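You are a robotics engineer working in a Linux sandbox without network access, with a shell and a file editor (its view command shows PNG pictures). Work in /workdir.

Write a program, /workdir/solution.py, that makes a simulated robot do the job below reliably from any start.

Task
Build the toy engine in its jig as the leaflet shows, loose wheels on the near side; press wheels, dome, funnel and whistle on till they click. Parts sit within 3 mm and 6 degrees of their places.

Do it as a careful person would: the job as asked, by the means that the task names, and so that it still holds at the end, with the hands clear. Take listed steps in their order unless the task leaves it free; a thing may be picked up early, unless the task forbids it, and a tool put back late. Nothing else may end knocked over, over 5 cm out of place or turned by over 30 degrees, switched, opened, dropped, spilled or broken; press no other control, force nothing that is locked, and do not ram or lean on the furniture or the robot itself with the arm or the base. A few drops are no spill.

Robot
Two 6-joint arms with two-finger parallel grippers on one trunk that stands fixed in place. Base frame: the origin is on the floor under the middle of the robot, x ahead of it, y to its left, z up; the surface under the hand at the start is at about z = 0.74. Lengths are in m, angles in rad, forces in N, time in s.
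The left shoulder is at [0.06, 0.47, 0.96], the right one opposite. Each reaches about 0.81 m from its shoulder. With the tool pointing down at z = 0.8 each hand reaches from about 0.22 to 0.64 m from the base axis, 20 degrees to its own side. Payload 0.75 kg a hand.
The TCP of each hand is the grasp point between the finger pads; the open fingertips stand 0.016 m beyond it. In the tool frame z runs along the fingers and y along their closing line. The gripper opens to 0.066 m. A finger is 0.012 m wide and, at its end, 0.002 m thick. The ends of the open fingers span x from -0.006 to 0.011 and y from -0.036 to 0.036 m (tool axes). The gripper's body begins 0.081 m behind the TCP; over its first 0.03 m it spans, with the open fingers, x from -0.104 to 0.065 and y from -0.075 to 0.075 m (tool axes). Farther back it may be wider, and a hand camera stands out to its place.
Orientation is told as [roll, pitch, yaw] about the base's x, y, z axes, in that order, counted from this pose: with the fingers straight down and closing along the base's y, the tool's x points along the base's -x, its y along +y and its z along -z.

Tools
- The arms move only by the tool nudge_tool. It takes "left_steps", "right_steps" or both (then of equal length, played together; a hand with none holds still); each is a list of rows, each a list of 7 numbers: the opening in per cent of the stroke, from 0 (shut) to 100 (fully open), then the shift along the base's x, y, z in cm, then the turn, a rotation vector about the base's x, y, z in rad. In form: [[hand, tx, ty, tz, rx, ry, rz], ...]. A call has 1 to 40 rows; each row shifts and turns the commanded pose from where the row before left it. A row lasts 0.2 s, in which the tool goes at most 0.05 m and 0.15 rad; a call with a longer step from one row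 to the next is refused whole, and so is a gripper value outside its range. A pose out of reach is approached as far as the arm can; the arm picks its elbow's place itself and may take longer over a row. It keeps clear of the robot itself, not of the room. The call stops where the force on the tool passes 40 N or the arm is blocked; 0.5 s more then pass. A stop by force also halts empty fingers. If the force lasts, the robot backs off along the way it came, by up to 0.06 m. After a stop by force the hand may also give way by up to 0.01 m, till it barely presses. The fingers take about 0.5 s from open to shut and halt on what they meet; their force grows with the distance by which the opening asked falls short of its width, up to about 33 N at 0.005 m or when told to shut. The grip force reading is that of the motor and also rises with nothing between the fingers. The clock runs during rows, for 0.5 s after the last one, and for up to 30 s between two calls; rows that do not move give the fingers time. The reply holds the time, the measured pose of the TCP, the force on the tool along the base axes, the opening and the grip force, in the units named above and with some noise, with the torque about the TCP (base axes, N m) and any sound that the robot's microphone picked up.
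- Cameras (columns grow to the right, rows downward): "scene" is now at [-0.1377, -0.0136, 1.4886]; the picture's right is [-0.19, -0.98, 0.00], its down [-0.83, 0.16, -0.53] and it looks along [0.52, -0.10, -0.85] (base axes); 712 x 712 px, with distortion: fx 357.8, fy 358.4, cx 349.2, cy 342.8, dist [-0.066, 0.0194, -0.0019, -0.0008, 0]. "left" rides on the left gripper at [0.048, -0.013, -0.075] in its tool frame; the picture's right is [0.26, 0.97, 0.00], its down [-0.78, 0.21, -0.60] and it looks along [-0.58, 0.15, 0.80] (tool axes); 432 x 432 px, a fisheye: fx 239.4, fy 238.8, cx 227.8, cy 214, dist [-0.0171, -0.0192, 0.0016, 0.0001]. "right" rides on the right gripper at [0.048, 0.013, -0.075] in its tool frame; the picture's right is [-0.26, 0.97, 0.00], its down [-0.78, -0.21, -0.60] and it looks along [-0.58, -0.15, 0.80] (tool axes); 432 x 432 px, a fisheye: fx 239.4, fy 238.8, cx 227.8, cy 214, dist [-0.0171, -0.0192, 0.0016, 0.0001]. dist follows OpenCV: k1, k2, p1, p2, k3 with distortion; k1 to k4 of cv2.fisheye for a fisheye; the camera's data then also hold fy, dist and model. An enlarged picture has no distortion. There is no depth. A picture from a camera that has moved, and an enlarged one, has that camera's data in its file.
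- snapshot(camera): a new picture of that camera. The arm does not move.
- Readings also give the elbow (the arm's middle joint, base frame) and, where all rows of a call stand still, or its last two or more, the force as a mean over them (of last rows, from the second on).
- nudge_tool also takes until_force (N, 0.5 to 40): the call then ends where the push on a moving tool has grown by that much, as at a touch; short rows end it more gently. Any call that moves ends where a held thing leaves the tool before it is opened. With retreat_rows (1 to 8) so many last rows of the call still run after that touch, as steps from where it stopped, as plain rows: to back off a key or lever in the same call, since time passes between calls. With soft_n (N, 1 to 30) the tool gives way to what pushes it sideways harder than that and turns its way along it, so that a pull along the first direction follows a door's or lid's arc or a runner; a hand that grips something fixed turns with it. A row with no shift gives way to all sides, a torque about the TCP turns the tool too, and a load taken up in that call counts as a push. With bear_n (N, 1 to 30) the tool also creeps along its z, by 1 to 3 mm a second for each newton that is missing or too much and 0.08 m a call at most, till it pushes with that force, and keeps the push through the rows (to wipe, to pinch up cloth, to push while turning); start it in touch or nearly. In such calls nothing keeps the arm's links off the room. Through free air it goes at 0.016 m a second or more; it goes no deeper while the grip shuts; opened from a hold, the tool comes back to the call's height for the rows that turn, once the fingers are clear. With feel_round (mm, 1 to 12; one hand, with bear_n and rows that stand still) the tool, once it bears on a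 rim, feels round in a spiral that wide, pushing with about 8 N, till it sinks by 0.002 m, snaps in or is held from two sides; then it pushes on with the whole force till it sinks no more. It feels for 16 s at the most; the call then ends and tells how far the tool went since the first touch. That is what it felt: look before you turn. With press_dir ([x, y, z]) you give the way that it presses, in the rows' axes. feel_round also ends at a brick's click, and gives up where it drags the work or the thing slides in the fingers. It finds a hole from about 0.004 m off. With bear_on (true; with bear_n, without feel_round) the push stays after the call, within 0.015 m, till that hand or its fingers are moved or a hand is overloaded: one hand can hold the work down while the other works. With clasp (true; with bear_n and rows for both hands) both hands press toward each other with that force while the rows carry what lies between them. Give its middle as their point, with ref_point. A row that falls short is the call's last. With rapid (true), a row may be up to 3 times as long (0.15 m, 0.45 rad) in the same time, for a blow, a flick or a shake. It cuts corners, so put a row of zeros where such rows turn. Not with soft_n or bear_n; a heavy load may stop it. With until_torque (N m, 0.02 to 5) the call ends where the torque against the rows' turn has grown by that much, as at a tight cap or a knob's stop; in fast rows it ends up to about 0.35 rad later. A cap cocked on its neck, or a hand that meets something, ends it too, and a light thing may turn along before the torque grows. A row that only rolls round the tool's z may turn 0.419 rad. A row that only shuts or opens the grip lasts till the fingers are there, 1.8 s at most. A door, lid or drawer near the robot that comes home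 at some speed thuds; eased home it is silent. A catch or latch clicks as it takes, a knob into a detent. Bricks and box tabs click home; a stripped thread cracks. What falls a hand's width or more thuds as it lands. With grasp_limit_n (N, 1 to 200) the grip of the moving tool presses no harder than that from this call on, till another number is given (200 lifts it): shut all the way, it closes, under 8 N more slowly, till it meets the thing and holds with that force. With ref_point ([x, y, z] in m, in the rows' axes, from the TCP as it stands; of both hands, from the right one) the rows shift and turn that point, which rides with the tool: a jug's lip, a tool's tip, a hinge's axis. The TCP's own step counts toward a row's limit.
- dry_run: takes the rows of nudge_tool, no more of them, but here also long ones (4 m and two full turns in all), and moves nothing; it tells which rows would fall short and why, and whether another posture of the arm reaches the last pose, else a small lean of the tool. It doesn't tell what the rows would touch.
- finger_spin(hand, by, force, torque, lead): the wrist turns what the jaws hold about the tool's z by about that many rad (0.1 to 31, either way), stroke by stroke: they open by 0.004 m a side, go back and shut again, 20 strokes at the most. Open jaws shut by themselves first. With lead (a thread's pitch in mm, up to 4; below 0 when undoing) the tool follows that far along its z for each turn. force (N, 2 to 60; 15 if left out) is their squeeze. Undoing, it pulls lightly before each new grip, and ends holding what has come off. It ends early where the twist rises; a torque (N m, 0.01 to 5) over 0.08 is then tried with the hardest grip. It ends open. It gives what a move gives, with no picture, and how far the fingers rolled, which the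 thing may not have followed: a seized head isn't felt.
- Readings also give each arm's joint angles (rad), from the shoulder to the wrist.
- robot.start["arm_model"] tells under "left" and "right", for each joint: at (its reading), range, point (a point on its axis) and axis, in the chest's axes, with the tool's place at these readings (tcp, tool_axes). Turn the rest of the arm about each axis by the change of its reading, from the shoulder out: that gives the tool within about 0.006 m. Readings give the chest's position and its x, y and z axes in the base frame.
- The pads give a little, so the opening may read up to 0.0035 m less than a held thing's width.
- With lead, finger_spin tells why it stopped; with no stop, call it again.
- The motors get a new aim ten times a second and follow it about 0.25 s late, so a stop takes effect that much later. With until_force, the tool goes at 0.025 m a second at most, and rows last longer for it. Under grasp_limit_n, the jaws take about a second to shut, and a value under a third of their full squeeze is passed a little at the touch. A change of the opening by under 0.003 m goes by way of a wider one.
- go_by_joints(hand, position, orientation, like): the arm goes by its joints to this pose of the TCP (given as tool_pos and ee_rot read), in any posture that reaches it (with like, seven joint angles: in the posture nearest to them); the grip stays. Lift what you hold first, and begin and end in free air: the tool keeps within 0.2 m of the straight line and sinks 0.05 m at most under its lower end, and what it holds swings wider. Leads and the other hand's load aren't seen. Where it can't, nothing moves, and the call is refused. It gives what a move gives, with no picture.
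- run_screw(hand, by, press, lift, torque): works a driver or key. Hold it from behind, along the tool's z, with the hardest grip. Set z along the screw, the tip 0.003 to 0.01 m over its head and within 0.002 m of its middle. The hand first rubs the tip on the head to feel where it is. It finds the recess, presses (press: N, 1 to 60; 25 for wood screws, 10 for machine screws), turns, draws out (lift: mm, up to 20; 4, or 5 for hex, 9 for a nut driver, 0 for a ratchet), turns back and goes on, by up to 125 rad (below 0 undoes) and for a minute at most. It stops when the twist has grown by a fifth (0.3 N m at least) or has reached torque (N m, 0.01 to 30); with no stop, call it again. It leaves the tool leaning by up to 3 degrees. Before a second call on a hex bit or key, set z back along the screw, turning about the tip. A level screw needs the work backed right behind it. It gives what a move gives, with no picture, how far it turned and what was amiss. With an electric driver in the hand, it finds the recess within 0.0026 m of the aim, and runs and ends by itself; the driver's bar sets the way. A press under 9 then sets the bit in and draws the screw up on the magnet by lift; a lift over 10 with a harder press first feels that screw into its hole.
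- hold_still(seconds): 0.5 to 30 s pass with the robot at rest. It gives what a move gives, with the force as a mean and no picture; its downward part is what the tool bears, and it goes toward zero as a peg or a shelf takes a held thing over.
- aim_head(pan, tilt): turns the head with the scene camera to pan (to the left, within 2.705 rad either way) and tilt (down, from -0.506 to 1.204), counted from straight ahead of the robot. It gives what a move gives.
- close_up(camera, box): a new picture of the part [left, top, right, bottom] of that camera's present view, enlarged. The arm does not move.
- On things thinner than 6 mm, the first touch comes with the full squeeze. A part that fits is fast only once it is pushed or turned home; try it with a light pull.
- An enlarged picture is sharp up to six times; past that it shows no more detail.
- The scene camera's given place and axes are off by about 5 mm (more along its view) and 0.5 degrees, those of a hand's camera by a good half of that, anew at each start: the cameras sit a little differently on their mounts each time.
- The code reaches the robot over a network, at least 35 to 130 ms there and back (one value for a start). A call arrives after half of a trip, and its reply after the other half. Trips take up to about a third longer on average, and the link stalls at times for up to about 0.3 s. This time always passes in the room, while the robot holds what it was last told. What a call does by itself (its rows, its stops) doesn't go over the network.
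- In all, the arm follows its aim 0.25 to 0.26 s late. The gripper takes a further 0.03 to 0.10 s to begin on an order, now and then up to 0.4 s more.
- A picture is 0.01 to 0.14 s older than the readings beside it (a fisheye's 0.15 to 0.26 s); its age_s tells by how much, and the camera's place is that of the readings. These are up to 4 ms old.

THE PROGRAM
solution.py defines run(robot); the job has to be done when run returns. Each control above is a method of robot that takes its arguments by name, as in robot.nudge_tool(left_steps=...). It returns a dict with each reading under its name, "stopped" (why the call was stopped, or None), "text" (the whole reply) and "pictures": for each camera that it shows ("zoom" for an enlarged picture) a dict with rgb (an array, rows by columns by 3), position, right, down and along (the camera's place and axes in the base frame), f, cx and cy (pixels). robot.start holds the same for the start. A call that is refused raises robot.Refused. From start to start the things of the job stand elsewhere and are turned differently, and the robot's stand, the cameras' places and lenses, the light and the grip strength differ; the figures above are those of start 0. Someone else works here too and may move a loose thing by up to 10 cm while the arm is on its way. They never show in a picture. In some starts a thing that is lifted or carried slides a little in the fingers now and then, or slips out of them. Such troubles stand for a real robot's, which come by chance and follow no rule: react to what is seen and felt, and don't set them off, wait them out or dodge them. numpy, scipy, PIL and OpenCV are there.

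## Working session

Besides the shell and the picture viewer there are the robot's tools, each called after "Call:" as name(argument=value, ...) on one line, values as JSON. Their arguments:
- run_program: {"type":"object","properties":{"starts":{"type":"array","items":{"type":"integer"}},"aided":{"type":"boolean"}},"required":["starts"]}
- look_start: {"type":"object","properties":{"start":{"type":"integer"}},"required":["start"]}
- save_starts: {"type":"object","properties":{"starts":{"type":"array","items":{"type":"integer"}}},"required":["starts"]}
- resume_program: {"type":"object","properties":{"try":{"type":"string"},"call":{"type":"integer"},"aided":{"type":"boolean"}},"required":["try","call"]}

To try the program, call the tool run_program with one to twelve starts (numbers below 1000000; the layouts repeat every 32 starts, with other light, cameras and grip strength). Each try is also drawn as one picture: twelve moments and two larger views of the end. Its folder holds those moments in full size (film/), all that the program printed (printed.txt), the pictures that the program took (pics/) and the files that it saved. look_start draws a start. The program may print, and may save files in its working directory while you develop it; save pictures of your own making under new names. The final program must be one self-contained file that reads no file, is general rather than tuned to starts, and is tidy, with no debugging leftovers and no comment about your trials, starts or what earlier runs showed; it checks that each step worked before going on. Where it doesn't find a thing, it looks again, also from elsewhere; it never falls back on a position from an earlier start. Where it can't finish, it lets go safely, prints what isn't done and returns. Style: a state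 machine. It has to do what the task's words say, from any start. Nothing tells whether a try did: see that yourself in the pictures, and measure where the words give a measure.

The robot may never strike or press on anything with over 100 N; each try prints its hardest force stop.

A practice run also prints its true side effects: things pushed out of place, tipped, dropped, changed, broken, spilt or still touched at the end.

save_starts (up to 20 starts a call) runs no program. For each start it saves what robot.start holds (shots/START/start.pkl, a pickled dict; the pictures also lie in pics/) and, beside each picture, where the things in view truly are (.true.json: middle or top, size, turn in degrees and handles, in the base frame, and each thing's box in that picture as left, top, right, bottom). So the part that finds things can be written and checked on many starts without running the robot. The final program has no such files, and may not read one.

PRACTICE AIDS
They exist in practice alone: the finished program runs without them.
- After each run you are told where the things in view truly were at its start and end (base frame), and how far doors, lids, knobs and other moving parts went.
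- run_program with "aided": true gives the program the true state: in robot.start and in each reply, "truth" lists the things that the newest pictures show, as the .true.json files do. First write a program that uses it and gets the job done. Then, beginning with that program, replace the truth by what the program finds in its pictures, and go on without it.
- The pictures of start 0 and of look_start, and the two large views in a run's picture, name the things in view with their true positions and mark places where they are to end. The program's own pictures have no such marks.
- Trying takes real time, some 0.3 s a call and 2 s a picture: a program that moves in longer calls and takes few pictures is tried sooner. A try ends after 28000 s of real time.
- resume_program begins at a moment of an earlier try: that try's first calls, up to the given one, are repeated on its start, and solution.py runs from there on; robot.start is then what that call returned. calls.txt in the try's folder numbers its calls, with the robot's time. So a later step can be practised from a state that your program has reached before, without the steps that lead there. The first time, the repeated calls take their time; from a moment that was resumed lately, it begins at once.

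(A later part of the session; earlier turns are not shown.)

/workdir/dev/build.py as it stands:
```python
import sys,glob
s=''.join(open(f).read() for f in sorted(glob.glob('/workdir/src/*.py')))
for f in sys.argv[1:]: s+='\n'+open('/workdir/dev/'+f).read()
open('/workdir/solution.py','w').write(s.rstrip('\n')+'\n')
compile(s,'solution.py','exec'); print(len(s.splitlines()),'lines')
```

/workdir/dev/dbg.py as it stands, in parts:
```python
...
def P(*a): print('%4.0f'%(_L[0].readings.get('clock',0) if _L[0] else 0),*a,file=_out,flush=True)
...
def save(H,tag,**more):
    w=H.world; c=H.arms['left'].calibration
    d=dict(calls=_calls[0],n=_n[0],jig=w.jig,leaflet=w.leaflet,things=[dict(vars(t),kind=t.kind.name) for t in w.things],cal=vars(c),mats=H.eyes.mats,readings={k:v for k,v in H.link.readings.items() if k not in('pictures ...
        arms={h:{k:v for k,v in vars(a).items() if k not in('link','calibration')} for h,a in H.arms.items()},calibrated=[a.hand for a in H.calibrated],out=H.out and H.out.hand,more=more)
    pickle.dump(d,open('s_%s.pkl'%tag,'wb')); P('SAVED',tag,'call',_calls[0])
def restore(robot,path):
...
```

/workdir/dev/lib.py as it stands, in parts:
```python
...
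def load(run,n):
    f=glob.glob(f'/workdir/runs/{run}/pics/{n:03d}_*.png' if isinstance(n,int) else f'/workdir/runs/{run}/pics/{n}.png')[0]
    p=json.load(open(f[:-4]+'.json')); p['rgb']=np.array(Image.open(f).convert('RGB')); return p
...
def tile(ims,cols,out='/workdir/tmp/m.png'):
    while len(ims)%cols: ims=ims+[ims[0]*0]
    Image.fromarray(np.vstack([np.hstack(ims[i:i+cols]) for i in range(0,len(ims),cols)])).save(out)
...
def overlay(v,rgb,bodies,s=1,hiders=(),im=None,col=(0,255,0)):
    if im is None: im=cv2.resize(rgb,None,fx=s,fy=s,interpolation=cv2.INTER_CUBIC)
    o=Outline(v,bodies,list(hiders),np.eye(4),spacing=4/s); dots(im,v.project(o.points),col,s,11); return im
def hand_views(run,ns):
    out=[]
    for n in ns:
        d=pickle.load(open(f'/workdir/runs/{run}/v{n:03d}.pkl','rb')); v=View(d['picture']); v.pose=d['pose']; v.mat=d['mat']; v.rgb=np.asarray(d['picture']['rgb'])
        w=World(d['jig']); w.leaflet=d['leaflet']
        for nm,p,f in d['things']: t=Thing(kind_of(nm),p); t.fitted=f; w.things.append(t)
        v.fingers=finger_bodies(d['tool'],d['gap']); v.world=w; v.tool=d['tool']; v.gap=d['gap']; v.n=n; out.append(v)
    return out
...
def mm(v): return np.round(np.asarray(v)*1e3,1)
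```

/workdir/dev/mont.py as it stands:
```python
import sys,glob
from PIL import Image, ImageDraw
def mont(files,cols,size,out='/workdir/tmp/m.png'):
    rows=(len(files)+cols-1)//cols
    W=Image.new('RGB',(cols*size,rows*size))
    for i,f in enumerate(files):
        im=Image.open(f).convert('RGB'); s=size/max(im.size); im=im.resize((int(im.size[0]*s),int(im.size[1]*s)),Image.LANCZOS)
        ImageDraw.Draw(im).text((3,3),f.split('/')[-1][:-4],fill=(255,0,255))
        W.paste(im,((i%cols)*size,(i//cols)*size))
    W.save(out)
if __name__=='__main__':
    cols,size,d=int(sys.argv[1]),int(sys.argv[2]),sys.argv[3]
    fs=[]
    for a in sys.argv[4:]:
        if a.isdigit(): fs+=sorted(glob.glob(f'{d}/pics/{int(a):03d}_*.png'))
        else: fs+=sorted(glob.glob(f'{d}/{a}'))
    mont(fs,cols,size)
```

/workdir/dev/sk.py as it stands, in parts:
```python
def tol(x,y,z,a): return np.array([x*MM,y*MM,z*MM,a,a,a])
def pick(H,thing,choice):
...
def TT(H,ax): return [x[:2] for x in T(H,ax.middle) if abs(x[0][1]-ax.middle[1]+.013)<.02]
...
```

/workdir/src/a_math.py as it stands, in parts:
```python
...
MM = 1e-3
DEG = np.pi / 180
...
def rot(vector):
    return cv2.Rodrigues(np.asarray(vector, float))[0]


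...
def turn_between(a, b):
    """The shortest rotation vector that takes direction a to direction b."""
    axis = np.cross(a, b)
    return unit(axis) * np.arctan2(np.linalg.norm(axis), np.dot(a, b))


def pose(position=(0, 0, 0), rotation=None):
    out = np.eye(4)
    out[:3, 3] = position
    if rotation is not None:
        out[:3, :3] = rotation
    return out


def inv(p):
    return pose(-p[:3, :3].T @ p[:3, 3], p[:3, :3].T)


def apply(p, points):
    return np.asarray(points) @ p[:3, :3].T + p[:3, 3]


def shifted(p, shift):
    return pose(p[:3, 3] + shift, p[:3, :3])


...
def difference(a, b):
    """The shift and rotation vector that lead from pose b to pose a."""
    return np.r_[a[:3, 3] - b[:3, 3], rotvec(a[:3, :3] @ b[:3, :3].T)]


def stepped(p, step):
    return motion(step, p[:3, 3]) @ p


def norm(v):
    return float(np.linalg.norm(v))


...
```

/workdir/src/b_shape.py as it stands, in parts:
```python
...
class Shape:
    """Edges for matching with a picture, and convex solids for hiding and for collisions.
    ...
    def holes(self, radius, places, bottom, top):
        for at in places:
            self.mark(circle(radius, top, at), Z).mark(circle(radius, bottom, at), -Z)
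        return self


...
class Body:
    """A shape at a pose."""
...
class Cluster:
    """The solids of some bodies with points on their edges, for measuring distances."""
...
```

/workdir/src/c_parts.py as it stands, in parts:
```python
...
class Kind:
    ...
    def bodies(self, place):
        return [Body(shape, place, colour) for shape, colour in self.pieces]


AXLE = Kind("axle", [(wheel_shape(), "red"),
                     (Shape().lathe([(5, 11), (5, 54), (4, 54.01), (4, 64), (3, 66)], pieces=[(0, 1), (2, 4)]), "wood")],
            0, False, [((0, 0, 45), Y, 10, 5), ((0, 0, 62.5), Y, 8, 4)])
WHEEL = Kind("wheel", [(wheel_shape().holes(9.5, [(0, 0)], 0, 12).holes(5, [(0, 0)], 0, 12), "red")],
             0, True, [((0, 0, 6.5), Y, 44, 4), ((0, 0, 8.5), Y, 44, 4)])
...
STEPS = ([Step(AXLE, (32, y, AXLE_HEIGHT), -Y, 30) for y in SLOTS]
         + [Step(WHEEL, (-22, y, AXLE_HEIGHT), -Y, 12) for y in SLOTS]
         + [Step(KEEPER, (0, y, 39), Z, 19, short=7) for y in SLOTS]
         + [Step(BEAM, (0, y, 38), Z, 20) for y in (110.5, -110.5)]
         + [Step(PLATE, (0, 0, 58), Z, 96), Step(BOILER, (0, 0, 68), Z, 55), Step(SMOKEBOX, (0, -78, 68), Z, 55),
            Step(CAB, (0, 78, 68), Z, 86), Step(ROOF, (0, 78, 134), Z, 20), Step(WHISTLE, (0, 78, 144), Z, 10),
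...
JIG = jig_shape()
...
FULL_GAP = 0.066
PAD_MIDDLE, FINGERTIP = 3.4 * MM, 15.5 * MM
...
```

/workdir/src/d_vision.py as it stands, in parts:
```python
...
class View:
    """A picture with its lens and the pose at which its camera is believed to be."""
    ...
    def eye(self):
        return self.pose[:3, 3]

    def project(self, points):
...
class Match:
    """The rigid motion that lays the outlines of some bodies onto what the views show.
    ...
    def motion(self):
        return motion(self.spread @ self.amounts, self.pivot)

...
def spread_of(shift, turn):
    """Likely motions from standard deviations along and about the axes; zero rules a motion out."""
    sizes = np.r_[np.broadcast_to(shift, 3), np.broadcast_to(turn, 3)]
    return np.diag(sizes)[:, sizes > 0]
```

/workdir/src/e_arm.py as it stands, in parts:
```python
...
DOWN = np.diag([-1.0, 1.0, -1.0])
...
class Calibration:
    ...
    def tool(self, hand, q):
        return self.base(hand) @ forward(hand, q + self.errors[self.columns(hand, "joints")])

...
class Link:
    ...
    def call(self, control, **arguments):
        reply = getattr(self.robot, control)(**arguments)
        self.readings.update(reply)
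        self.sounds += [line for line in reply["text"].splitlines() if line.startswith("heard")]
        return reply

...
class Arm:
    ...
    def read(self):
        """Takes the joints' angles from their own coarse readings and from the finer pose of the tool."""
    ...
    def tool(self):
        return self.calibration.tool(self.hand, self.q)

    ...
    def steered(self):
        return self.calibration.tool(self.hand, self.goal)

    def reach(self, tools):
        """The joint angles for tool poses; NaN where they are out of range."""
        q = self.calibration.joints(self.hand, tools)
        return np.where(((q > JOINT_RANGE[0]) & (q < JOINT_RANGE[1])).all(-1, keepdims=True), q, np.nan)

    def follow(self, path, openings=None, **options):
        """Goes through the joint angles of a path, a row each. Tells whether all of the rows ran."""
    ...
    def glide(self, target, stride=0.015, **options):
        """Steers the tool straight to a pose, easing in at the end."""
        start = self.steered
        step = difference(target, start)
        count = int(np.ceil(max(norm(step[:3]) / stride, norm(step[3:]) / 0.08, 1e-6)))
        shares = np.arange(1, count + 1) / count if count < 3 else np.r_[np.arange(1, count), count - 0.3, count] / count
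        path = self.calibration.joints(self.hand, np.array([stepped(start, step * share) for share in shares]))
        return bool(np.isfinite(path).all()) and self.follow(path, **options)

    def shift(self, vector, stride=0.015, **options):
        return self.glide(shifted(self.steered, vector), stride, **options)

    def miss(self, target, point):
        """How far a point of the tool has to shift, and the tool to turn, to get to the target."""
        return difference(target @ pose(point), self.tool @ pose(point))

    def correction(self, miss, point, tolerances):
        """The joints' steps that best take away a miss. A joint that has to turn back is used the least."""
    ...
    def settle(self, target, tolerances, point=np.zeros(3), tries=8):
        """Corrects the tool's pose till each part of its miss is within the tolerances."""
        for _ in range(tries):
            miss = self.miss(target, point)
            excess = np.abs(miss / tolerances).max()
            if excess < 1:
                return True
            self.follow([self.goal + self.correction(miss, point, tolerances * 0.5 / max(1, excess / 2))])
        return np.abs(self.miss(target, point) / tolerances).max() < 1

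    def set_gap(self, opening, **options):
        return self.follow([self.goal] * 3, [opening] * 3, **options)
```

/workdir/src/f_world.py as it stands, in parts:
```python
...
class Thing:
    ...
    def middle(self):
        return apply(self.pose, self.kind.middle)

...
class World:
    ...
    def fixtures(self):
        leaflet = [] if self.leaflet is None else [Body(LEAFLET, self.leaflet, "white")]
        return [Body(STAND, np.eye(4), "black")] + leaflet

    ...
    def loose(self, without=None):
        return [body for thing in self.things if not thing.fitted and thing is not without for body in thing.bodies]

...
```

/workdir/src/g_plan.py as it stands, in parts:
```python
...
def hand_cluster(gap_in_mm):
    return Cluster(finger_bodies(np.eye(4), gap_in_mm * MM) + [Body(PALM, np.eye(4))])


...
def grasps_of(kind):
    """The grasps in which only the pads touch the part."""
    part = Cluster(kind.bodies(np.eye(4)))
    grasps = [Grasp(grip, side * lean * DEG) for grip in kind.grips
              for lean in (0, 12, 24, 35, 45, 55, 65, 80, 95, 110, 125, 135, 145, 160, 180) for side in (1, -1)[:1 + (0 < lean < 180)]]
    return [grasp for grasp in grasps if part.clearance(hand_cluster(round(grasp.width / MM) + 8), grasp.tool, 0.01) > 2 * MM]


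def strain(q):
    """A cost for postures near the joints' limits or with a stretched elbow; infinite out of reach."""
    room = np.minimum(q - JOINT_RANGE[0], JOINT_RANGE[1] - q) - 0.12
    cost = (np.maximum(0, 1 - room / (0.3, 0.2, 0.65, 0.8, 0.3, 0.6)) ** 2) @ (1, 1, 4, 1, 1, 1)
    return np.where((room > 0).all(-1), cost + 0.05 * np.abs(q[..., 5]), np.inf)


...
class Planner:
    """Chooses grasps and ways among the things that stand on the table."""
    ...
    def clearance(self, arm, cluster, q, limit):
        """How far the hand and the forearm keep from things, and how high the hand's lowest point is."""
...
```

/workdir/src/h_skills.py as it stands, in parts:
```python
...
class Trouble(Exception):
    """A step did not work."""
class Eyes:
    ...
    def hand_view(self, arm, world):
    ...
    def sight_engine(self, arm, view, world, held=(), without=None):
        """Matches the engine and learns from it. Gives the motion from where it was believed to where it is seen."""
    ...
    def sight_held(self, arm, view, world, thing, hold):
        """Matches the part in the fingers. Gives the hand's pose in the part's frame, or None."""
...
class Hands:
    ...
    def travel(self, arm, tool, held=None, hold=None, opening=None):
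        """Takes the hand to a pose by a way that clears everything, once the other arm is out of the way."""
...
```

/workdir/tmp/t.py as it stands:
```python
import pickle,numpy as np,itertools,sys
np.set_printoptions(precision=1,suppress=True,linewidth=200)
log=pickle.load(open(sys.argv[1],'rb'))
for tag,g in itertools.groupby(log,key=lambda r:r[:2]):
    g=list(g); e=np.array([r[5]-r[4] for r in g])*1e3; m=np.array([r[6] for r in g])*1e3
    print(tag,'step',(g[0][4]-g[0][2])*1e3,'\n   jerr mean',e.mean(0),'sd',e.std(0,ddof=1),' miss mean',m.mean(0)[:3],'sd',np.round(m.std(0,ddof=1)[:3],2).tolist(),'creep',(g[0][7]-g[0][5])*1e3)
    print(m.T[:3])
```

Call:
resume_program(try="017_start5", call=154, aided=false)

```text
start 5: the program ran to its end; ended at 382 s after 145 calls; force stops 0; side effects: en wheel2 is still touched; picture: runs/024_start5/film.png
truly, at the start (base frame, m): wheeled axle middle [0.278, 0.414, 0.773], turned -28.0 degrees; walnut keeper middle [0.596, 0.196, 0.749], turned 84.0 degrees; wheeled axle middle [0.232, 0.303, 0.773], turned -97.0 degrees; walnut keeper middle [0.347, 0.292, 0.749], turned 25.0 degrees; wheeled axle middle [0.498, 0.184, 0.773], turned 42.0 degrees; walnut keeper middle [0.247, 0.163, 0.749], turned -153.0 degrees; yellow buffer beam middle [0.595, 0.28, 0.75], turned 6.0 degrees; yellow buffer beam middle [0.255, 0.096, 0.75], turned -30.0 degrees; walnut footplate middle [0.34, 0.071, 0.745], turned -83.0 degrees; green boiler middle [0.58, -0.105, 0.762], turned -90.0 degrees; black smokebox middle [0.313, -0.252, 0.762], turned -66.0 degrees; blue cab middle [0.429, -0.333, 0.773], turned -97.0 degrees; white cab roof middle [0.565, 0.077, 0.745], turned 39.0 degrees; loose red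 wheel middle [0.422, 0.281, 0.746], turned -44.0 degrees; loose red wheel middle [0.397, 0.362, 0.746], turned 59.0 degrees; loose red wheel middle [0.257, 0.495, 0.746], turned 179.0 degrees
truly, at the end (base frame, m): wheeled axle middle [0.43, 0.101, 0.775], turned -67.0 degrees; walnut keeper middle [0.596, 0.196, 0.749], turned 84.0 degrees; wheeled axle middle [0.429, 0.049, 0.774], turned -88.0 degrees; walnut keeper middle [0.347, 0.292, 0.749], turned 25.0 degrees; wheeled axle middle [0.429, -0.003, 0.774], turned -86.0 degrees; walnut keeper middle [0.247, 0.163, 0.749], turned -153.0 degrees; yellow buffer beam middle [0.595, 0.28, 0.75], turned 6.0 degrees; yellow buffer beam middle [0.255, 0.096, 0.75], turned -30.0 degrees; walnut footplate middle [0.34, 0.071, 0.745], turned -83.0 degrees; green boiler middle [0.58, -0.105, 0.762], turned -90.0 degrees; black smokebox middle [0.313, -0.252, 0.762], turned -66.0 degrees; blue cab middle [0.429, -0.333, 0.773], turned -97.0 degrees; white cab roof middle [0.565, 0.077, 0.745], turned 39.0 degrees; loose red wheel middle [0.422, 0.281, 0.746], turned -44.0 degrees; loose red wheel middle [0.389, 0.051, 0.78], turned 91.0 degrees; loose red wheel middle [0.257, 0.495, 0.746], turned 179.0 degrees
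```

```bash
cd /workdir && python3 tmp/t.py runs/024_start5/log.pkl; cut -c1-200 runs/024_start5/o.txt | head -60
```

```text
('12x1', 1) step [ 26.2   6.8 -16.   11.3 -14.   15.5] 
   jerr mean [-0.2 -3.7  7.  -4.7  2.1 -1.6] sd [0.7 1.4 2.  1.4 2.  2.5]  miss mean [ 0.8 -2.5  0.1] sd [0.22, 0.35, 0.23] creep [-0.   0.6 -1.5  0.  -0.2  0.1]
[[ 0.9  1.   0.8  0.9  0.5  1.1  0.8  0.5  0.5  0.9]
 [-2.5 -2.2 -2.  -2.4 -2.4 -2.9 -2.5 -2.4 -3.2 -2.7]
 [ 0.3  0.3  0.4  0.4  0.1 -0.   0.1 -0.2 -0.2 -0.1]]
('12x3', 1) step [ 26.2   6.8 -16.1  11.3 -14.   15.5] 
   jerr mean [ 1.  -6.6 11.  -2.4 -2.3 -3.7] sd [1.5 1.2 2.  3.  2.  3.2]  miss mean [ 0.7 -2.8 -0.1] sd [0.43, 0.56, 0.21] creep [ 0.1  0.6 -1.2 -0.2  0.1  0.1]
[[ 1.5  1.3  0.8  1.   0.5  0.7  0.2  0.5  0.4  0.3]
 [-2.3 -2.4 -2.9 -2.3 -2.3 -2.4 -3.1 -3.7 -3.4 -3.5]
 [-0.4 -0.1 -0.  -0.1 -0.3 -0.1  0.3 -0.1  0.3 -0.3]]
('6x1', 1) step [13.   3.4 -8.1  5.5 -7.   7.8] 
   jerr mean [ 2.7 -7.7 12.7 -2.2 -3.5 -4.6] sd [1.  1.3 2.  2.5 3.  3.6]  miss mean [ 0.2 -3.5 -0.1] sd [0.37, 0.28, 0.27] creep [ 0.1  0.6 -1.   0.7 -0.  -0. ]
[[ 0.7  0.4 -0.1 -0.1  0.   0.5 -0.5  0.6  0.4  0.2]
 [-3.2 -3.7 -3.5 -3.1 -3.4 -3.5 -3.5 -3.4 -4.  -3.7]
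 [ 0.  -0.4  0.2 -0.3 -0.4  0.3 -0.1  0.1 -0.3  0. ]]
 247 12x1 0.8000000000000114
 251 12x1 0.799999999999983
 271 12x3 1.1999999999999886
 275 12x3 1.099999999999966
 298 6x1 0.8000000000000114
 301 6x1 0.7999999999999545
 329 steps 0.001 
 [[ 0.3  0.7 -0.   0.3  0.3  0.4  0.4  0.8  0.9  1.1  0.3  0.8]
 [-3.4 -2.5 -3.  -3.2 -3.5 -3.  -3.2 -3.2 -3.4 -2.7 -3.4 -2.6]
 [ 0.9  0.2  1.1  0.9  0.7  0.4  0.6  0.6  0.6  0.3  0.8  0.4]]
 340 steps 0.001 
 [[ 1.2  0.4  0.5  0.7  0.9  0.8  0.6  1.   0.9  0.8  0.7  0.8]
 [-2.2 -2.  -2.6 -3.2 -3.4 -2.5 -3.1 -3.2 -2.5 -3.3 -3.2 -2.6]
 [ 0.1 -0.4  0.2  0.8  0.9  0.5  0.7  0.8  0.3  0.9  0.8  0.4]]
 350 steps 0.002 
 [[ 0.4  0.3  0.5  0.4  0.6  1.3  1.3  1.   0.9  0.5  0.5  0.9]
 [-3.8 -2.9 -3.4 -3.2 -3.1 -3.3 -3.1 -2.9 -3.  -3.1 -2.9 -3.4]
 [ 1.3  1.5  1.5  1.1  0.7  1.3  1.3  1.   1.6  1.1  0.9  0.9]]
 361 steps 0.002 
 [[ 0.6  1.3  0.8  0.8  1.   1.3  1.4  1.7  0.9  1.1  1.2  1.5]
 [-3.3 -2.8 -2.7 -3.1 -3.  -2.8 -2.9 -2.7 -2.6 -3.3 -3.  -2.7]
 [ 1.6  1.8  1.3  2.   1.5  1.6  1.9  1.4  1.2  1.7  1.3  1.9]]
 371 steps 0.003 
 [[ 0.8  1.7  1.5  1.3  1.5  1.6  1.   1.1  1.3  1.7  1.9  1.7]
 [-3.3 -2.9 -2.8 -3.1 -2.4 -2.2 -2.8 -2.8 -2.1 -2.4 -2.3 -2.2]
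 [ 3.5  2.3  1.6  1.5  1.5  1.3  1.7  0.9  1.4  1.4  1.1  1.6]]
 382 steps 0.003 
 [[ 1.6  1.5  1.5  1.6  1.8  1.9  1.8  2.1  2.   2.4  2.3  2.2]
 [-2.2 -1.7 -3.  -2.  -2.8 -2.2 -2.1 -1.8 -1.9 -2.3 -2.1 -2.2]
 [ 1.6  1.1  1.5  1.8  1.9  1.1  0.6  1.1  0.7  1.   1.   0.8]]
```

```bash
cd /workdir && cat > dev/tip.py <<'E'
exec(open('/workdir/dev/lib.py').read())
class Bore:
    colour='red'
    def __init__(s,place): s.pose=place
    def hides(s,eye,points,skin=0):
        back=inv(s.pose); eye,points=apply(back,eye),apply(back,points); rays=points-eye
        at=[eye+rays*((z-eye[2])/rays[:,2:]).clip(0,1) for z in (.7*MM,11.3*MM)]
        return np.linalg.norm(np.array(at)[...,:2],axis=-1).max(0)>4.15*MM
run='021_start5'
def ex(n): return pickle.load(open(f'/workdir/runs/{run}/v{n:03d}.pkl','rb'))
ims=[]
FACE=Shape().holes(9.5,[(0,0)],0,12).holes(5.2,[(0,0)],0,12)
def wheel(v,place):
    sp=np.kron(np.eye(2),place[:3,:3])@spread_of((.6*MM,.6*MM,.6*MM),0)
    m=Match([v],[Body(FACE,place,'red')],[],place[:3,3],sp,True); return m.motion@place,m.score
for n in (24,26,29,31,34,36):
    v,=hand_views(run,[n]); w=v.world; d=ex(n); held=WHEEL.bodies(v.tool@inv(d['hold']))
    y={24:52,26:52,29:0,31:0}.get(n,-52)*MM
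    ax=[t for t in w.things if t.fitted and abs(apply(inv(w.jig),t.middle)[1]-y)<.01][0]
    ax.pose=motion(np.array([.0005,0,0,0,.05,0]),apply(w.jig,(.02,0,.028)))@w.jig@pose(Y*y)@STEPS[1].place
    pivot=apply(w.jig,(.02,y,.028)); tilt=.04
    sp=np.array([[.5*MM,0,0,0,0,0],[tilt*.015,0,0,0,tilt,0],[0,.4*MM,0,0,0,0],[0,0,0,0,0,.01],[0,0,.2*MM,0,0,0]]).T
    m=Match([v],ax.bodies[1:],v.fingers+held+w.bodies(ax),pivot,sp,True); p=m.motion@ax.pose
    print(n,'%.2f'%m.score,m.count,mm(apply(inv(w.jig)@p,(0,0,.066))),np.degrees(np.arcsin(p[2,2])).round(1))
    ims.append(overlay(v,v.rgb,AXLE.bodies(p)[1:],1,v.fingers+held+w.bodies(ax)))
    if n==34: P34=p
for n in (27,39,41,43,45,47,49,51,53,55,57,59):
    v,=hand_views(run,[n]); w=v.world; d=ex(n); p0=v.tool@inv(d['hold']); p,sc=wheel(v,p0)
    m=Match([v],AXLE.bodies(P34)[1:],[Bore(p)],apply(P34,(0,0,.066)),spread_of((.3*MM,.8*MM,1.2*MM),0),True); q=m.motion@P34
    print(n,'wheel %.2f'%sc,mm((inv(p0)@p)[:3,3]),'tip %.2f'%m.score,m.count,mm(apply(inv(w.jig)@q,(0,0,.066))),'rel',mm(apply(q,(0,0,.066))-p[:3,3]))
    im=overlay(v,v.rgb,[Body(FACE,p,'red')],1,col=(0,255,255))
    if m.count: im=overlay(v,v.rgb,AXLE.bodies(q)[1:],1,[Bore(p)],im)
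    ims.append(im)
tile([cv2.resize(i[70:-70,70:-70],(230,230),interpolation=cv2.INTER_AREA) for i in ims],6)
E
python3 dev/tip.py
```

```text
24 0.90 229 [-33.   52.1  38. ] 5.4
26 0.78 129 [-33.4  52.2  37.8] 5.7
29 0.80 401 [-34.1   0.1  36.4] 3.8
31 0.76 209 [-34.    0.1  36.2] 4.0
34 0.67 446 [-34.4 -52.6  34.9] 2.5
36 0.73 200 [-34.6 -52.8  34.8] 2.3
27 wheel 0.77 [0.3 0.1 0.6] tip 0.00 0 [-34.4 -52.6  34.9] rel [  14.  -106.4  -33.7]
39 wheel 0.73 [0.2 0.2 0.4] tip 0.76 136 [-34.5 -52.6  35. ] rel [ 6.9 -0.8  0.1]
41 wheel 0.70 [0.2 0.2 0.4] tip 0.81 152 [-34.3 -52.7  35.2] rel [ 5.8 -0.6 -0.1]
43 wheel 0.69 [0.2 0.2 0.4] tip 0.80 214 [-34.2 -52.6  35. ] rel [ 4.5  1.3 -0.7]
45 wheel 0.65 [0.2 0.2 0.3] tip 0.78 177 [-33.9 -52.6  35.1] rel [5.  1.3 0. ]
47 wheel 0.70 [0.2 0.2 0.4] tip 0.66 174 [-34.  -52.6  35.1] rel [ 2.5 -0.5 -0.5]
49 wheel 0.70 [0.2 0.2 0.4] tip 0.75 216 [-34.3 -52.5  35.1] rel [ 1.   0.1 -0.7]
51 wheel 0.70 [0.2 0.2 0.4] tip 0.65 112 [-34.4 -52.8  35.1] rel [ 1.  -0.8  3. ]
53 wheel 0.65 [0.3 0.2 0.4] tip 0.16 171 [-34.8 -53.8  33.4] rel [-1.  -0.5 -1.2]
55 wheel 0.69 [0.2 0.2 0.4] tip 0.13 175 [-35.4 -52.8  36.3] rel [-3.6  0.6 -0.3]
57 wheel 0.64 [0.2 0.2 0.4] tip 0.23 165 [-34.8 -51.3  33.6] rel [-2.9  0.5 -0.4]
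59 wheel 0.64 [0.3 0.2 0.4] tip 0.11 204 [-34.2 -53.4  34.3] rel [-4.  -0.6 -0.6]
```

View /workdir/tmp/m.png

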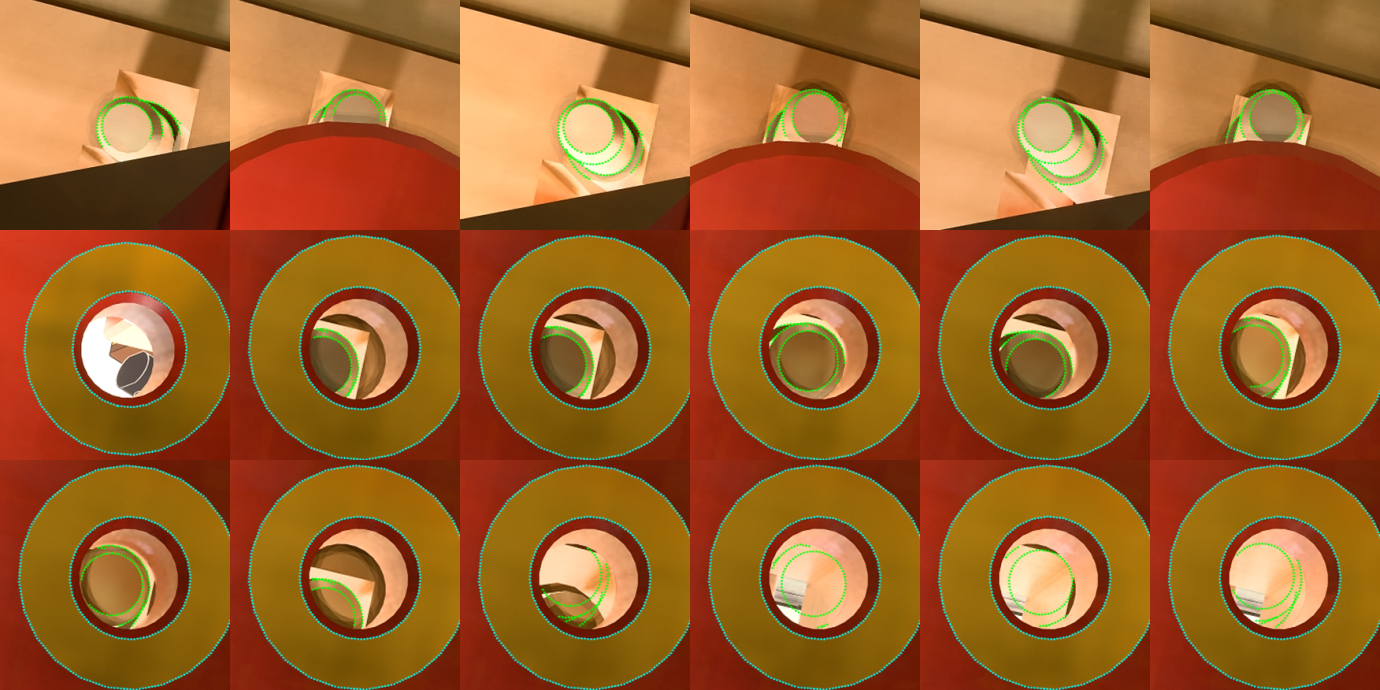

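```bash
cd /workdir && python3 - <<'E'
import re
s=open('src/c_parts.py').read()
s=s.replace("(4, 54.01), (4, 64), (3, 66)]","(4, 54.01), (4, 65), (3, 66)]")
open('src/c_parts.py','w').write(s)
s=open('src/e_arm.py').read()
s=s.replace("and self.follow(path, **options)","and self.follow(path, soft_n=30, **options)")
s=s.replace("tolerances * 0.5 / max(1, excess / 2))])","tolerances * 0.5 / max(1, excess / 2))], soft_n=30)")
open('src/e_arm.py','w').write(s)
E
cat >> dev/sk.py <<'E'
class Bore:
    colour='red'
    def __init__(s,place): s.pose=place
    def hides(s,eye,points,skin=0):
        back=inv(s.pose); eye,points=apply(back,eye),apply(back,points); rays=points-eye
        at=[eye+rays*((z-eye[2])/rays[:,2:]).clip(0,1) for z in (.7*MM,11.3*MM)]
        return np.linalg.norm(np.array(at)[...,:2],axis=-1).max(0)>4.15*MM
FACE=Shape().holes(9.5,[(0,0)],0,12).holes(5.2,[(0,0)],0,12)
def hand_zoom(H,a,view,point,r):
    u,w=view.project(point); h=max(36,int(view.focal[0]*r/norm(point-view.eye)))
    z=View(H.link.call('close_up',camera=a.hand,box=[int(u)-h,int(w)-h,int(u)+h,int(w)+h])['pictures']['zoom'])
    z.pose=view.pose@inv(View(view.picture).pose)@z.pose; z.mat=view.mat; z.fingers=view.fingers
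    _n[0]+=1; z.number=_n[0]
    return z
def ring(a,z,hold):
    place=a.tool@inv(hold); m=Match([z],[Body(FACE,place,'red')],[],place[:3,3],spread_of(.6*MM,0),True)
    return (inv(m.motion@place)@a.tool if m.score>.5 else hold),m.score
def thread(H,a,thing,ax,seat,hold):
    world,eyes=H.world,H.eyes; y=apply(inv(world.jig),ax.middle)[1]
    a.glide(pose(-X*.025+Z*.042)@seat@hold)
    view=eyes.hand_view(a,world); hold=eyes.sight_held(a,view,world,thing,hold)
    held=thing.kind.bodies(a.tool@inv(hold)); eyes.sight_engine(a,view,world,held,thing)
    z=hand_zoom(H,a,view,apply(ax.pose,(0,0,.06)),.016); tilt=.04
    sp=np.array([[.5*MM,0,0,0,0,0],[tilt*.015,0,0,0,tilt,0],[0,.4*MM,0,0,0,0],[0,0,0,0,0,.01],[0,0,.2*MM,0,0,0]]).T
    m=Match([z],ax.bodies[1:],z.fingers+held+world.bodies(ax),apply(world.jig,(.02,y,.028)),sp,True); ax.pose=m.motion@ax.pose
    P('tip %.2f'%m.score,mm(apply(inv(world.jig)@ax.pose,(0,0,.066))),'tilt %.1f'%np.degrees(np.arcsin(ax.pose[2,2])),TT(H,ax))
    def at(h):
        d=ax.pose[:3,2]; return pose(apply(ax.pose,(0,0,.066+h)),rot(turn_between(seat[:3,2],d))@seat[:3,:3])@hold
    a.glide(at(.014)); pt=inv(hold)[:3,3]; a.settle(at(.009),tol(2,1,1,.015),pt,4)
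    for n in range(14):
        view=eyes.hand_view(a,world); z=hand_zoom(H,a,view,apply(a.tool@inv(hold),Z*.006),.013); hold,sc=ring(a,z,hold); pt=inv(hold)[:3,3]
        m=Match([z],ax.bodies[1:],[Bore(a.tool@inv(hold))],apply(ax.pose,(0,0,.066)),spread_of((.2*MM,.8*MM,1.2*MM),0),True)
        if m.score>.45: ax.pose=m.motion@ax.pose
        ms=a.miss(at(0),pt); d=ax.pose[:3,2]; h=-ms[:3]@d; lat=ms[:3]+d*h
        P(' v%d ring %.2f tip %.2f h'%(z.number,sc,m.score),mm(h),'lat',mm(lat[1:]),'ang',mm(ms[4:]),mm(apply(inv(world.jig)@ax.pose,(0,0,.066))),TT(H,ax))
        if m.score<.45: raise Trouble('no tip')
        if h<-.003: break
        goal=max(h-.004,.0015) if h>.0025 else h-.002 if norm(lat)<.0008 else h
        a.follow([a.goal+a.correction(a.miss(at(goal),pt),pt,tol(.6,.2,.2,.005))],soft_n=30)
    start=a.tool; end=pose(X*.001+Z*.0005)@seat@hold
    for share in (.25,.5,.75,1):
        goal=stepped(start,difference(end,start)*share)
        a.follow([a.goal+a.correction(a.miss(goal,pt),pt,tol(.6,.2,.2,.005))],soft_n=30); H.link.call('snapshot',camera='left'); P(' deep',mm(a.miss(end,pt)),TT(H,ax))
    a.set_gap(.054); a.shift(-a.tool[:3,2]*.03); thing.pose=seat; thing.fitted=True
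    view=eyes.hand_view(a,world); P(TT(H,ax)); a.shift(Z*.05)
E
cat > dev/e16.py <<'E'
def run(robot):
    link,arms,eyes,world,H,m=restore(robot,'/workdir/runs/017_start5/s_wheel.pkl'); a=arms['left']
    thing=world.things[m['wheel']]; hold=m['hold']
    axs=sorted([t for t in world.things if t.fitted],key=lambda t:t.middle[1])
    for k,ax in enumerate(axs):
        y=apply(inv(world.jig),ax.middle)[1]; seat=pose(Y*y)@m['seat']
        ax.pose=motion(np.array([.0005,0,0,0,.05,0]),apply(world.jig,(.02,0,.028)))@ax.pose
        if k:
            thing=[t for t in world.things if t.kind is WHEEL and not t.fitted][0]; pl=Planner(world,{'left':a},thing)
            g=[g for g in grasps_of(WHEEL) if norm(difference(g.tool,hold)[3:])<.1 or norm(difference(pose(rotation=rot(Z*np.pi))@g.tool,hold)[3:])<.1][0]
            hold=pick(H,thing,pl.pick(a,g,WHEEL,thing.pose)); H.travel(a,pose(-X*.025+Z*.042)@seat@hold,thing,hold)
        thread(H,a,thing,ax,seat,hold)
        save(H,'on%d'%k)
E
python3 dev/build.py dbg.py sk.py e16.py
```

```text
1713 lines
```

Call:
resume_program(try="017_start5", call=154, aided=true)

```text
start 5: the program crashed; ended at 272 s after 42 calls; force stops 0; side effects: none; picture: runs/025_start5/film.png
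truly, at the start (base frame, m): wheeled axle middle [0.278, 0.414, 0.773], turned -28.0 degrees; walnut keeper middle [0.596, 0.196, 0.749], turned 84.0 degrees; wheeled axle middle [0.232, 0.303, 0.773], turned -97.0 degrees; walnut keeper middle [0.347, 0.292, 0.749], turned 25.0 degrees; wheeled axle middle [0.498, 0.184, 0.773], turned 42.0 degrees; walnut keeper middle [0.247, 0.163, 0.749], turned -153.0 degrees; yellow buffer beam middle [0.595, 0.28, 0.75], turned 6.0 degrees; yellow buffer beam middle [0.255, 0.096, 0.75], turned -30.0 degrees; walnut footplate middle [0.34, 0.071, 0.745], turned -83.0 degrees; green boiler middle [0.58, -0.105, 0.762], turned -90.0 degrees; black smokebox middle [0.313, -0.252, 0.762], turned -66.0 degrees; blue cab middle [0.429, -0.333, 0.773], turned -97.0 degrees; white cab roof middle [0.565, 0.077, 0.745], turned 39.0 degrees; loose red wheel middle [0.422, 0.281, 0.746], turned -44.0 degrees; loose red wheel middle [0.397, 0.362, 0.746], turned 59.0 degrees; loose red wheel middle [0.257, 0.495, 0.746], turned 179.0 degrees
truly, at the end (base frame, m): wheeled axle middle [0.496, 0.107, 0.773], turned 17.0 degrees; walnut keeper middle [0.596, 0.196, 0.749], turned 84.0 degrees; wheeled axle middle [0.431, 0.049, 0.776], turned -84.0 degrees; walnut keeper middle [0.347, 0.292, 0.749], turned 25.0 degrees; wheeled axle middle [0.433, -0.003, 0.773], turned -89.0 degrees; walnut keeper middle [0.247, 0.163, 0.749], turned -153.0 degrees; yellow buffer beam middle [0.595, 0.28, 0.75], turned 6.0 degrees; yellow buffer beam middle [0.255, 0.096, 0.75], turned -30.0 degrees; walnut footplate middle [0.34, 0.071, 0.745], turned -83.0 degrees; green boiler middle [0.58, -0.105, 0.762], turned -90.0 degrees; black smokebox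 middle [0.313, -0.252, 0.762], turned -66.0 degrees; blue cab middle [0.429, -0.333, 0.773], turned -97.0 degrees; white cab roof middle [0.565, 0.077, 0.745], turned 39.0 degrees; loose red wheel middle [0.422, 0.281, 0.746], turned -44.0 degrees; loose red wheel middle [0.404, -0.003, 0.773], turned 91.0 degrees; loose red wheel middle [0.257, 0.495, 0.746], turned 179.0 degrees
Traceback (most recent call last):
  File "solution.py", line 1711, in run
    hold=pick(H,thing,pl.pick(a,g,WHEEL,thing.pose)); H.travel(a,pose(-X*.025+Z*.042)@seat@hold,thing,hold)
  File "solution.py", line 1535, in pick
    arm,grasp,world,eyes=choice.arm,choice.grasp,H.world,H.eyes
                         ^^^^^^^^^^
AttributeError: 'NoneType' object has no attribute 'arm'
```

```bash
cd /workdir && cut -c1-220 runs/025_start5/o.txt | head -90
```

```text
 246 tip 0.79 [-33.  -52.6  34.5] tilt 2.2 [([0.429, -0.003, 0.774], 88)]
 251  v26 ring 0.73 tip 0.87 h 9.5 lat [-0.3  1.1] ang [-1.2 -2.4] [-32.9 -52.3  34.7] [([0.429, -0.003, 0.774], 88), ([0.382, -0.004, 0.774], 88)]
 253  v28 ring 0.79 tip 0.87 h 5.7 lat [ 0.  -0.1] ang [-1.1 -1.3] [-33.1 -52.4  34.8] [([0.429, -0.003, 0.774], 88), ([0.386, -0.004, 0.775], 88)]
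 255  v30 ring 0.78 tip 0.90 h 2.0 lat [0.4 0.6] ang [4.5 3.7] [-33.1 -52.3  34.9] [([0.429, -0.003, 0.774], 88), ([0.389, -0.004, 0.774], 89)]
 258  v32 ring 0.76 tip 0.69 h 0.2 lat [-0.1  0.4] ang [1.2 3.7] [-33.3 -52.   34. ] [([0.429, -0.003, 0.773], 89), ([0.391, -0.003, 0.773], 88)]
 260  v34 ring 0.75 tip 0.70 h -1.3 lat [0.4 0.2] ang [ 2.8 -0.4] [-33.4 -52.   35. ] [([0.429, -0.003, 0.774], 88), ([0.392, -0.004, 0.774], 89)]
 262  v36 ring 0.75 tip 0.68 h -3.8 lat [0.1 0.2] ang [-0.9 -2.8] [-33.2 -52.3  34.6] [([0.429, -0.003, 0.774], 88), ([0.395, -0.003, 0.774], 88)]
 263  deep [  7.1   0.9  -2.2  -0.3 -30.6 -16.6] [([0.429, -0.003, 0.774], 87), ([0.397, -0.004, 0.776], 89)]
 264  deep [  4.4  -1.   -1.1  -0.7 -32.3 -20.3] [([0.429, -0.002, 0.774], 88), ([0.399, -0.002, 0.774], 89)]
 265  deep [  2.7   0.    0.5  -5.9 -23.4 -11.2] [([0.43, -0.003, 0.773], 90), ([0.401, -0.003, 0.773], 89)]
 266  deep [-0.3  1.2 -0.4  3.5 -8.1 -9.3] [([0.433, -0.003, 0.773], 89), ([0.404, -0.004, 0.774], 90)]
 270 [([0.433, -0.003, 0.773], 90), ([0.404, -0.003, 0.773], 90)]
 272 SAVED on0 call 196
```

```bash
cd /workdir && ls runs/025_start5/film runs/025_start5/pics | tr '\n' ' '; python3 - <<'E'
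from PIL import Image
import glob
im=Image.open('runs/025_start5/film.png'); print(im.size); im.thumbnail((1400,1400)); im.save('tmp/m.png')
E
```

```text
runs/025_start5/film: 00_244s.png 01_244s.png 02_258s.png 03_258s.png 04_258s.png 05_258s.png 06_272s.png 07_272s.png 08_272s.png 09_272s.png 10_272s.png 11_272s.png  runs/025_start5/pics: 182_left.json 182_left.png 185_left.json 185_left.png 186_zoom.json 186_zoom.png 190_left.json 190_left.png 191_zoom.json 191_zoom.png 194_left.json 194_left.png 195_zoom.json 195_zoom.png 198_left.json 198_left.png 199_zoom.json 199_zoom.png 203_left.json 203_left.png 204_zoom.json 204_zoom.png 207_left.json 207_left.png 208_zoom.json 208_zoom.png 211_left.json 211_left.png 212_zoom.json 212_zoom.png 214_left.json 214_left.png 216_left.json 216_left.png 218_left.json 218_left.png 220_left.json 220_left.png 224_left.json 224_left.png (1280, 1000)
```

View /workdir/tmp/m.png

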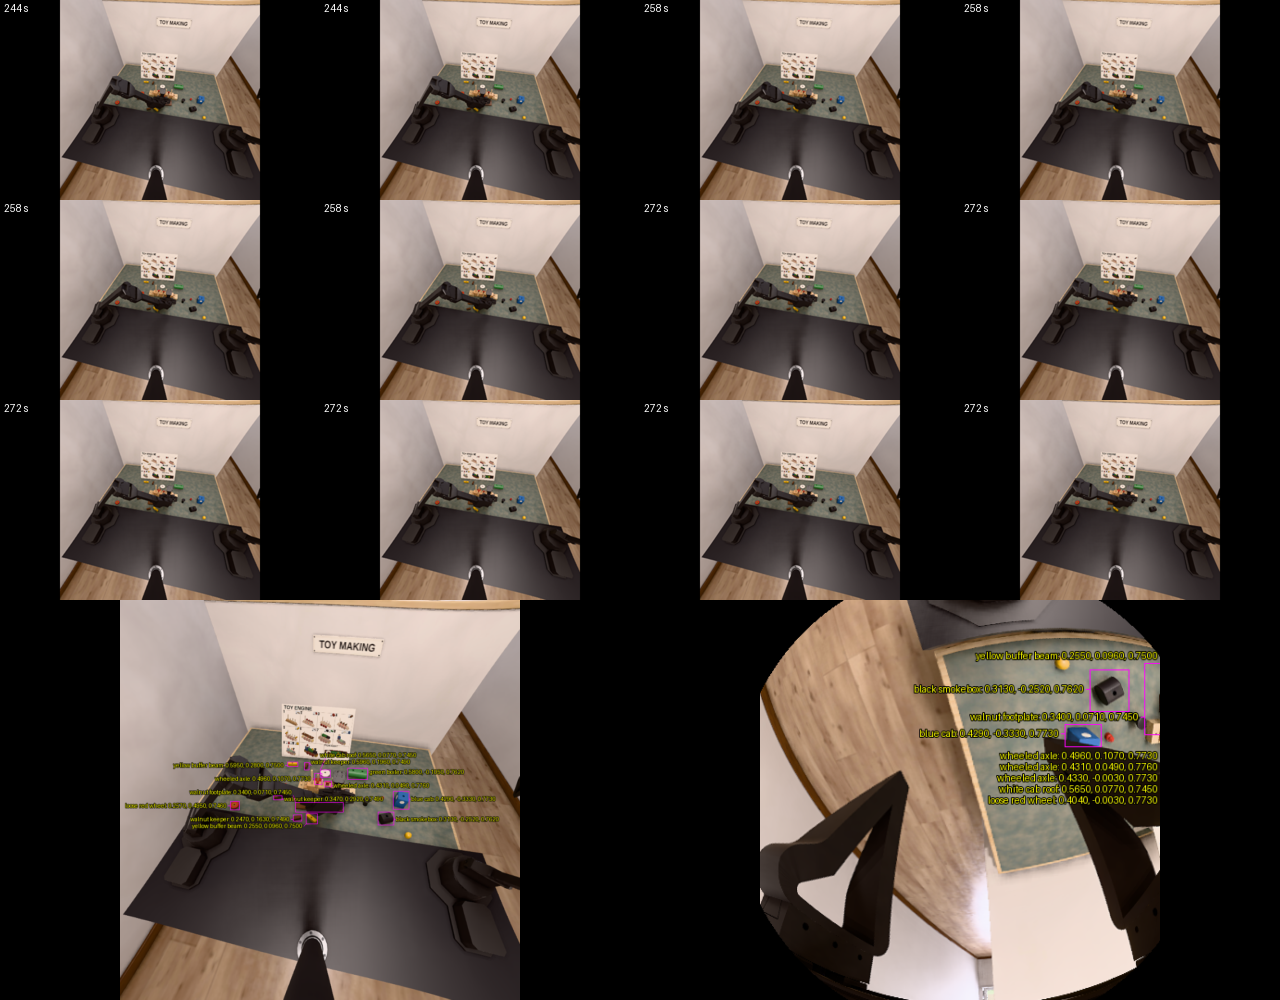

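```bash
cd /workdir && python3 dev/mont.py 4 340 runs/025_start5 182 185 198 211 214 218 220 224
```

```text
(no output)
```

View /workdir/tmp/m.png

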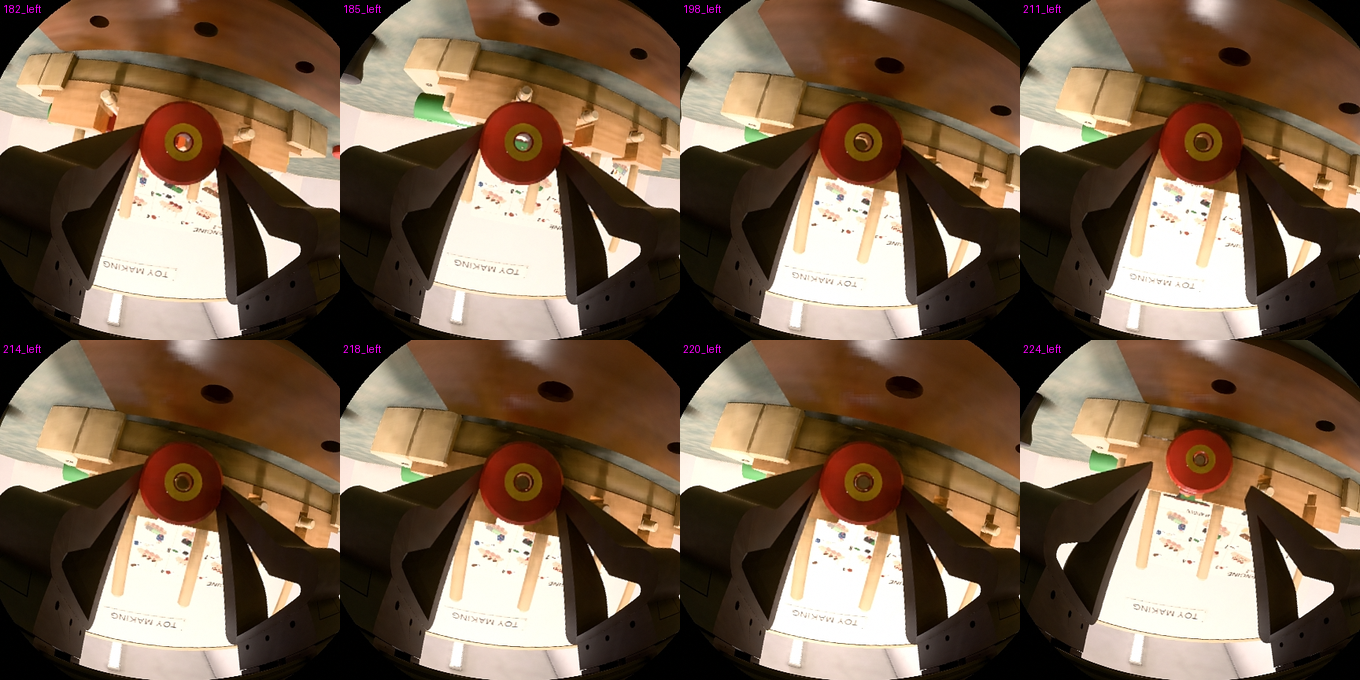

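```bash
cd /workdir && cat >> dev/sk.py <<'E'
def sight_x(H,a,view,thing):
    w=H.world; m=Match([view],thing.bodies[:1],view.fingers+w.bodies(thing),thing.middle,spread_of((2*MM,.4*MM,.4*MM),0))
    thing.pose=m.motion@thing.pose; return m.score
def pinch_poses(H,a,y,roll,z):
    w=H.world; out=[]; pl=Planner(w,H.arms); 
    pl.obstacles=Cluster(w.fixtures()+w.loose()+[Body(JIG,w.jig)])
    for lean in np.arange(-50,51,5):
        for side in (1,-1):
            R=rot(Y*-roll)@rot(X*lean*DEG)@rot(Z*side*np.pi/2)@DOWN
            near=np.array([PAD_MIDDLE,np.sign(-R[0,1])*.0329,FINGERTIP])
            tool=w.jig@pose(np.array([-.033,y,z])-R@near,R); q=a.reach(tool)
            if np.isfinite(strain(q)):
                room,h=pl.clearance(a,hand_cluster(66),q,.012); out.append((float(strain(q))+(lean/45)**2+3*(1-room/.012)**3,lean,side,round(room*1e3,1),tool,near))
    out.sort(key=lambda r:r[0]); P([(round(o[0],2),)+o[1:4] for o in out[:5]]); return out[0][4:]
def pair(H,y):
    w=H.world; f=[t for t in w.things if t.fitted and abs(apply(inv(w.jig),t.middle)[1]-y)<.01]
    return [t for t in f if t.kind is AXLE][0],[t for t in f if t.kind is WHEEL][0]
def look_pair(H,a,ax,wh):
    w=H.world; view=H.eyes.hand_view(a,w); H.eyes.sight_engine(a,view,w); s=[sight_x(H,a,view,t) for t in (ax,wh)]
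    xs=apply(inv(w.jig),[ax.pose[:3,3],apply(wh.pose,Z*.012)])[:,0]; P('pair v%d'%view.number,np.round(s,2),mm(xs),'L',mm(xs[0]-xs[1]),TT(H,ax)); return xs
E
cat > dev/e19.py <<'E'
def run(robot):
    link,arms,eyes,world,H,m=restore(robot,'/workdir/runs/025_start5/s_on0.pkl'); a=arms['left']; y=-.052
    ax,wh=pair(H,y); ax.pose=world.jig@pose(X*.003)@STEPS[2].place
    tool,near=pinch_poses(H,a,y,0,.034)
    H.travel(a,shifted(tool,Z*.045),opening=FULL_GAP); xs=look_pair(H,a,ax,wh)
    tool=shifted(tool,X*(xs.mean()-.0001)); pt=np.array([PAD_MIDDLE,0,FINGERTIP])
    a.glide(shifted(tool,Z*.026)); a.settle(shifted(tool,Z*.025),tol(.4,1,1,.01),pt); xs=look_pair(H,a,ax,wh)
    for n in range(12):
        a.shift(-Z*.002); link.call('snapshot',camera='left'); ms=a.miss(tool,pt)
        P(mm(ms),'lag',mm(a.tool[:3,3]-a.steered[:3,3]),'gap',mm(a.gap),link.readings['left_force'],TT(H,ax))
        if ms[2]>-.001 or a.tool[2,3]-a.steered[2,3]>.012: break
    a.set_gap(.06); P('closed',mm(a.gap),link.readings['left_gripper_force']); look_pair(H,a,ax,wh)
    a.set_gap(FULL_GAP); P('open',mm(a.gap))
    for n in range(6):
        a.shift(Z*.006);  link.call('snapshot',camera='left'); P(mm(a.miss(tool,pt)),TT(H,ax))
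    look_pair(H,a,ax,wh)
E
python3 dev/build.py dbg.py sk.py e19.py
```

```text
1736 lines
```

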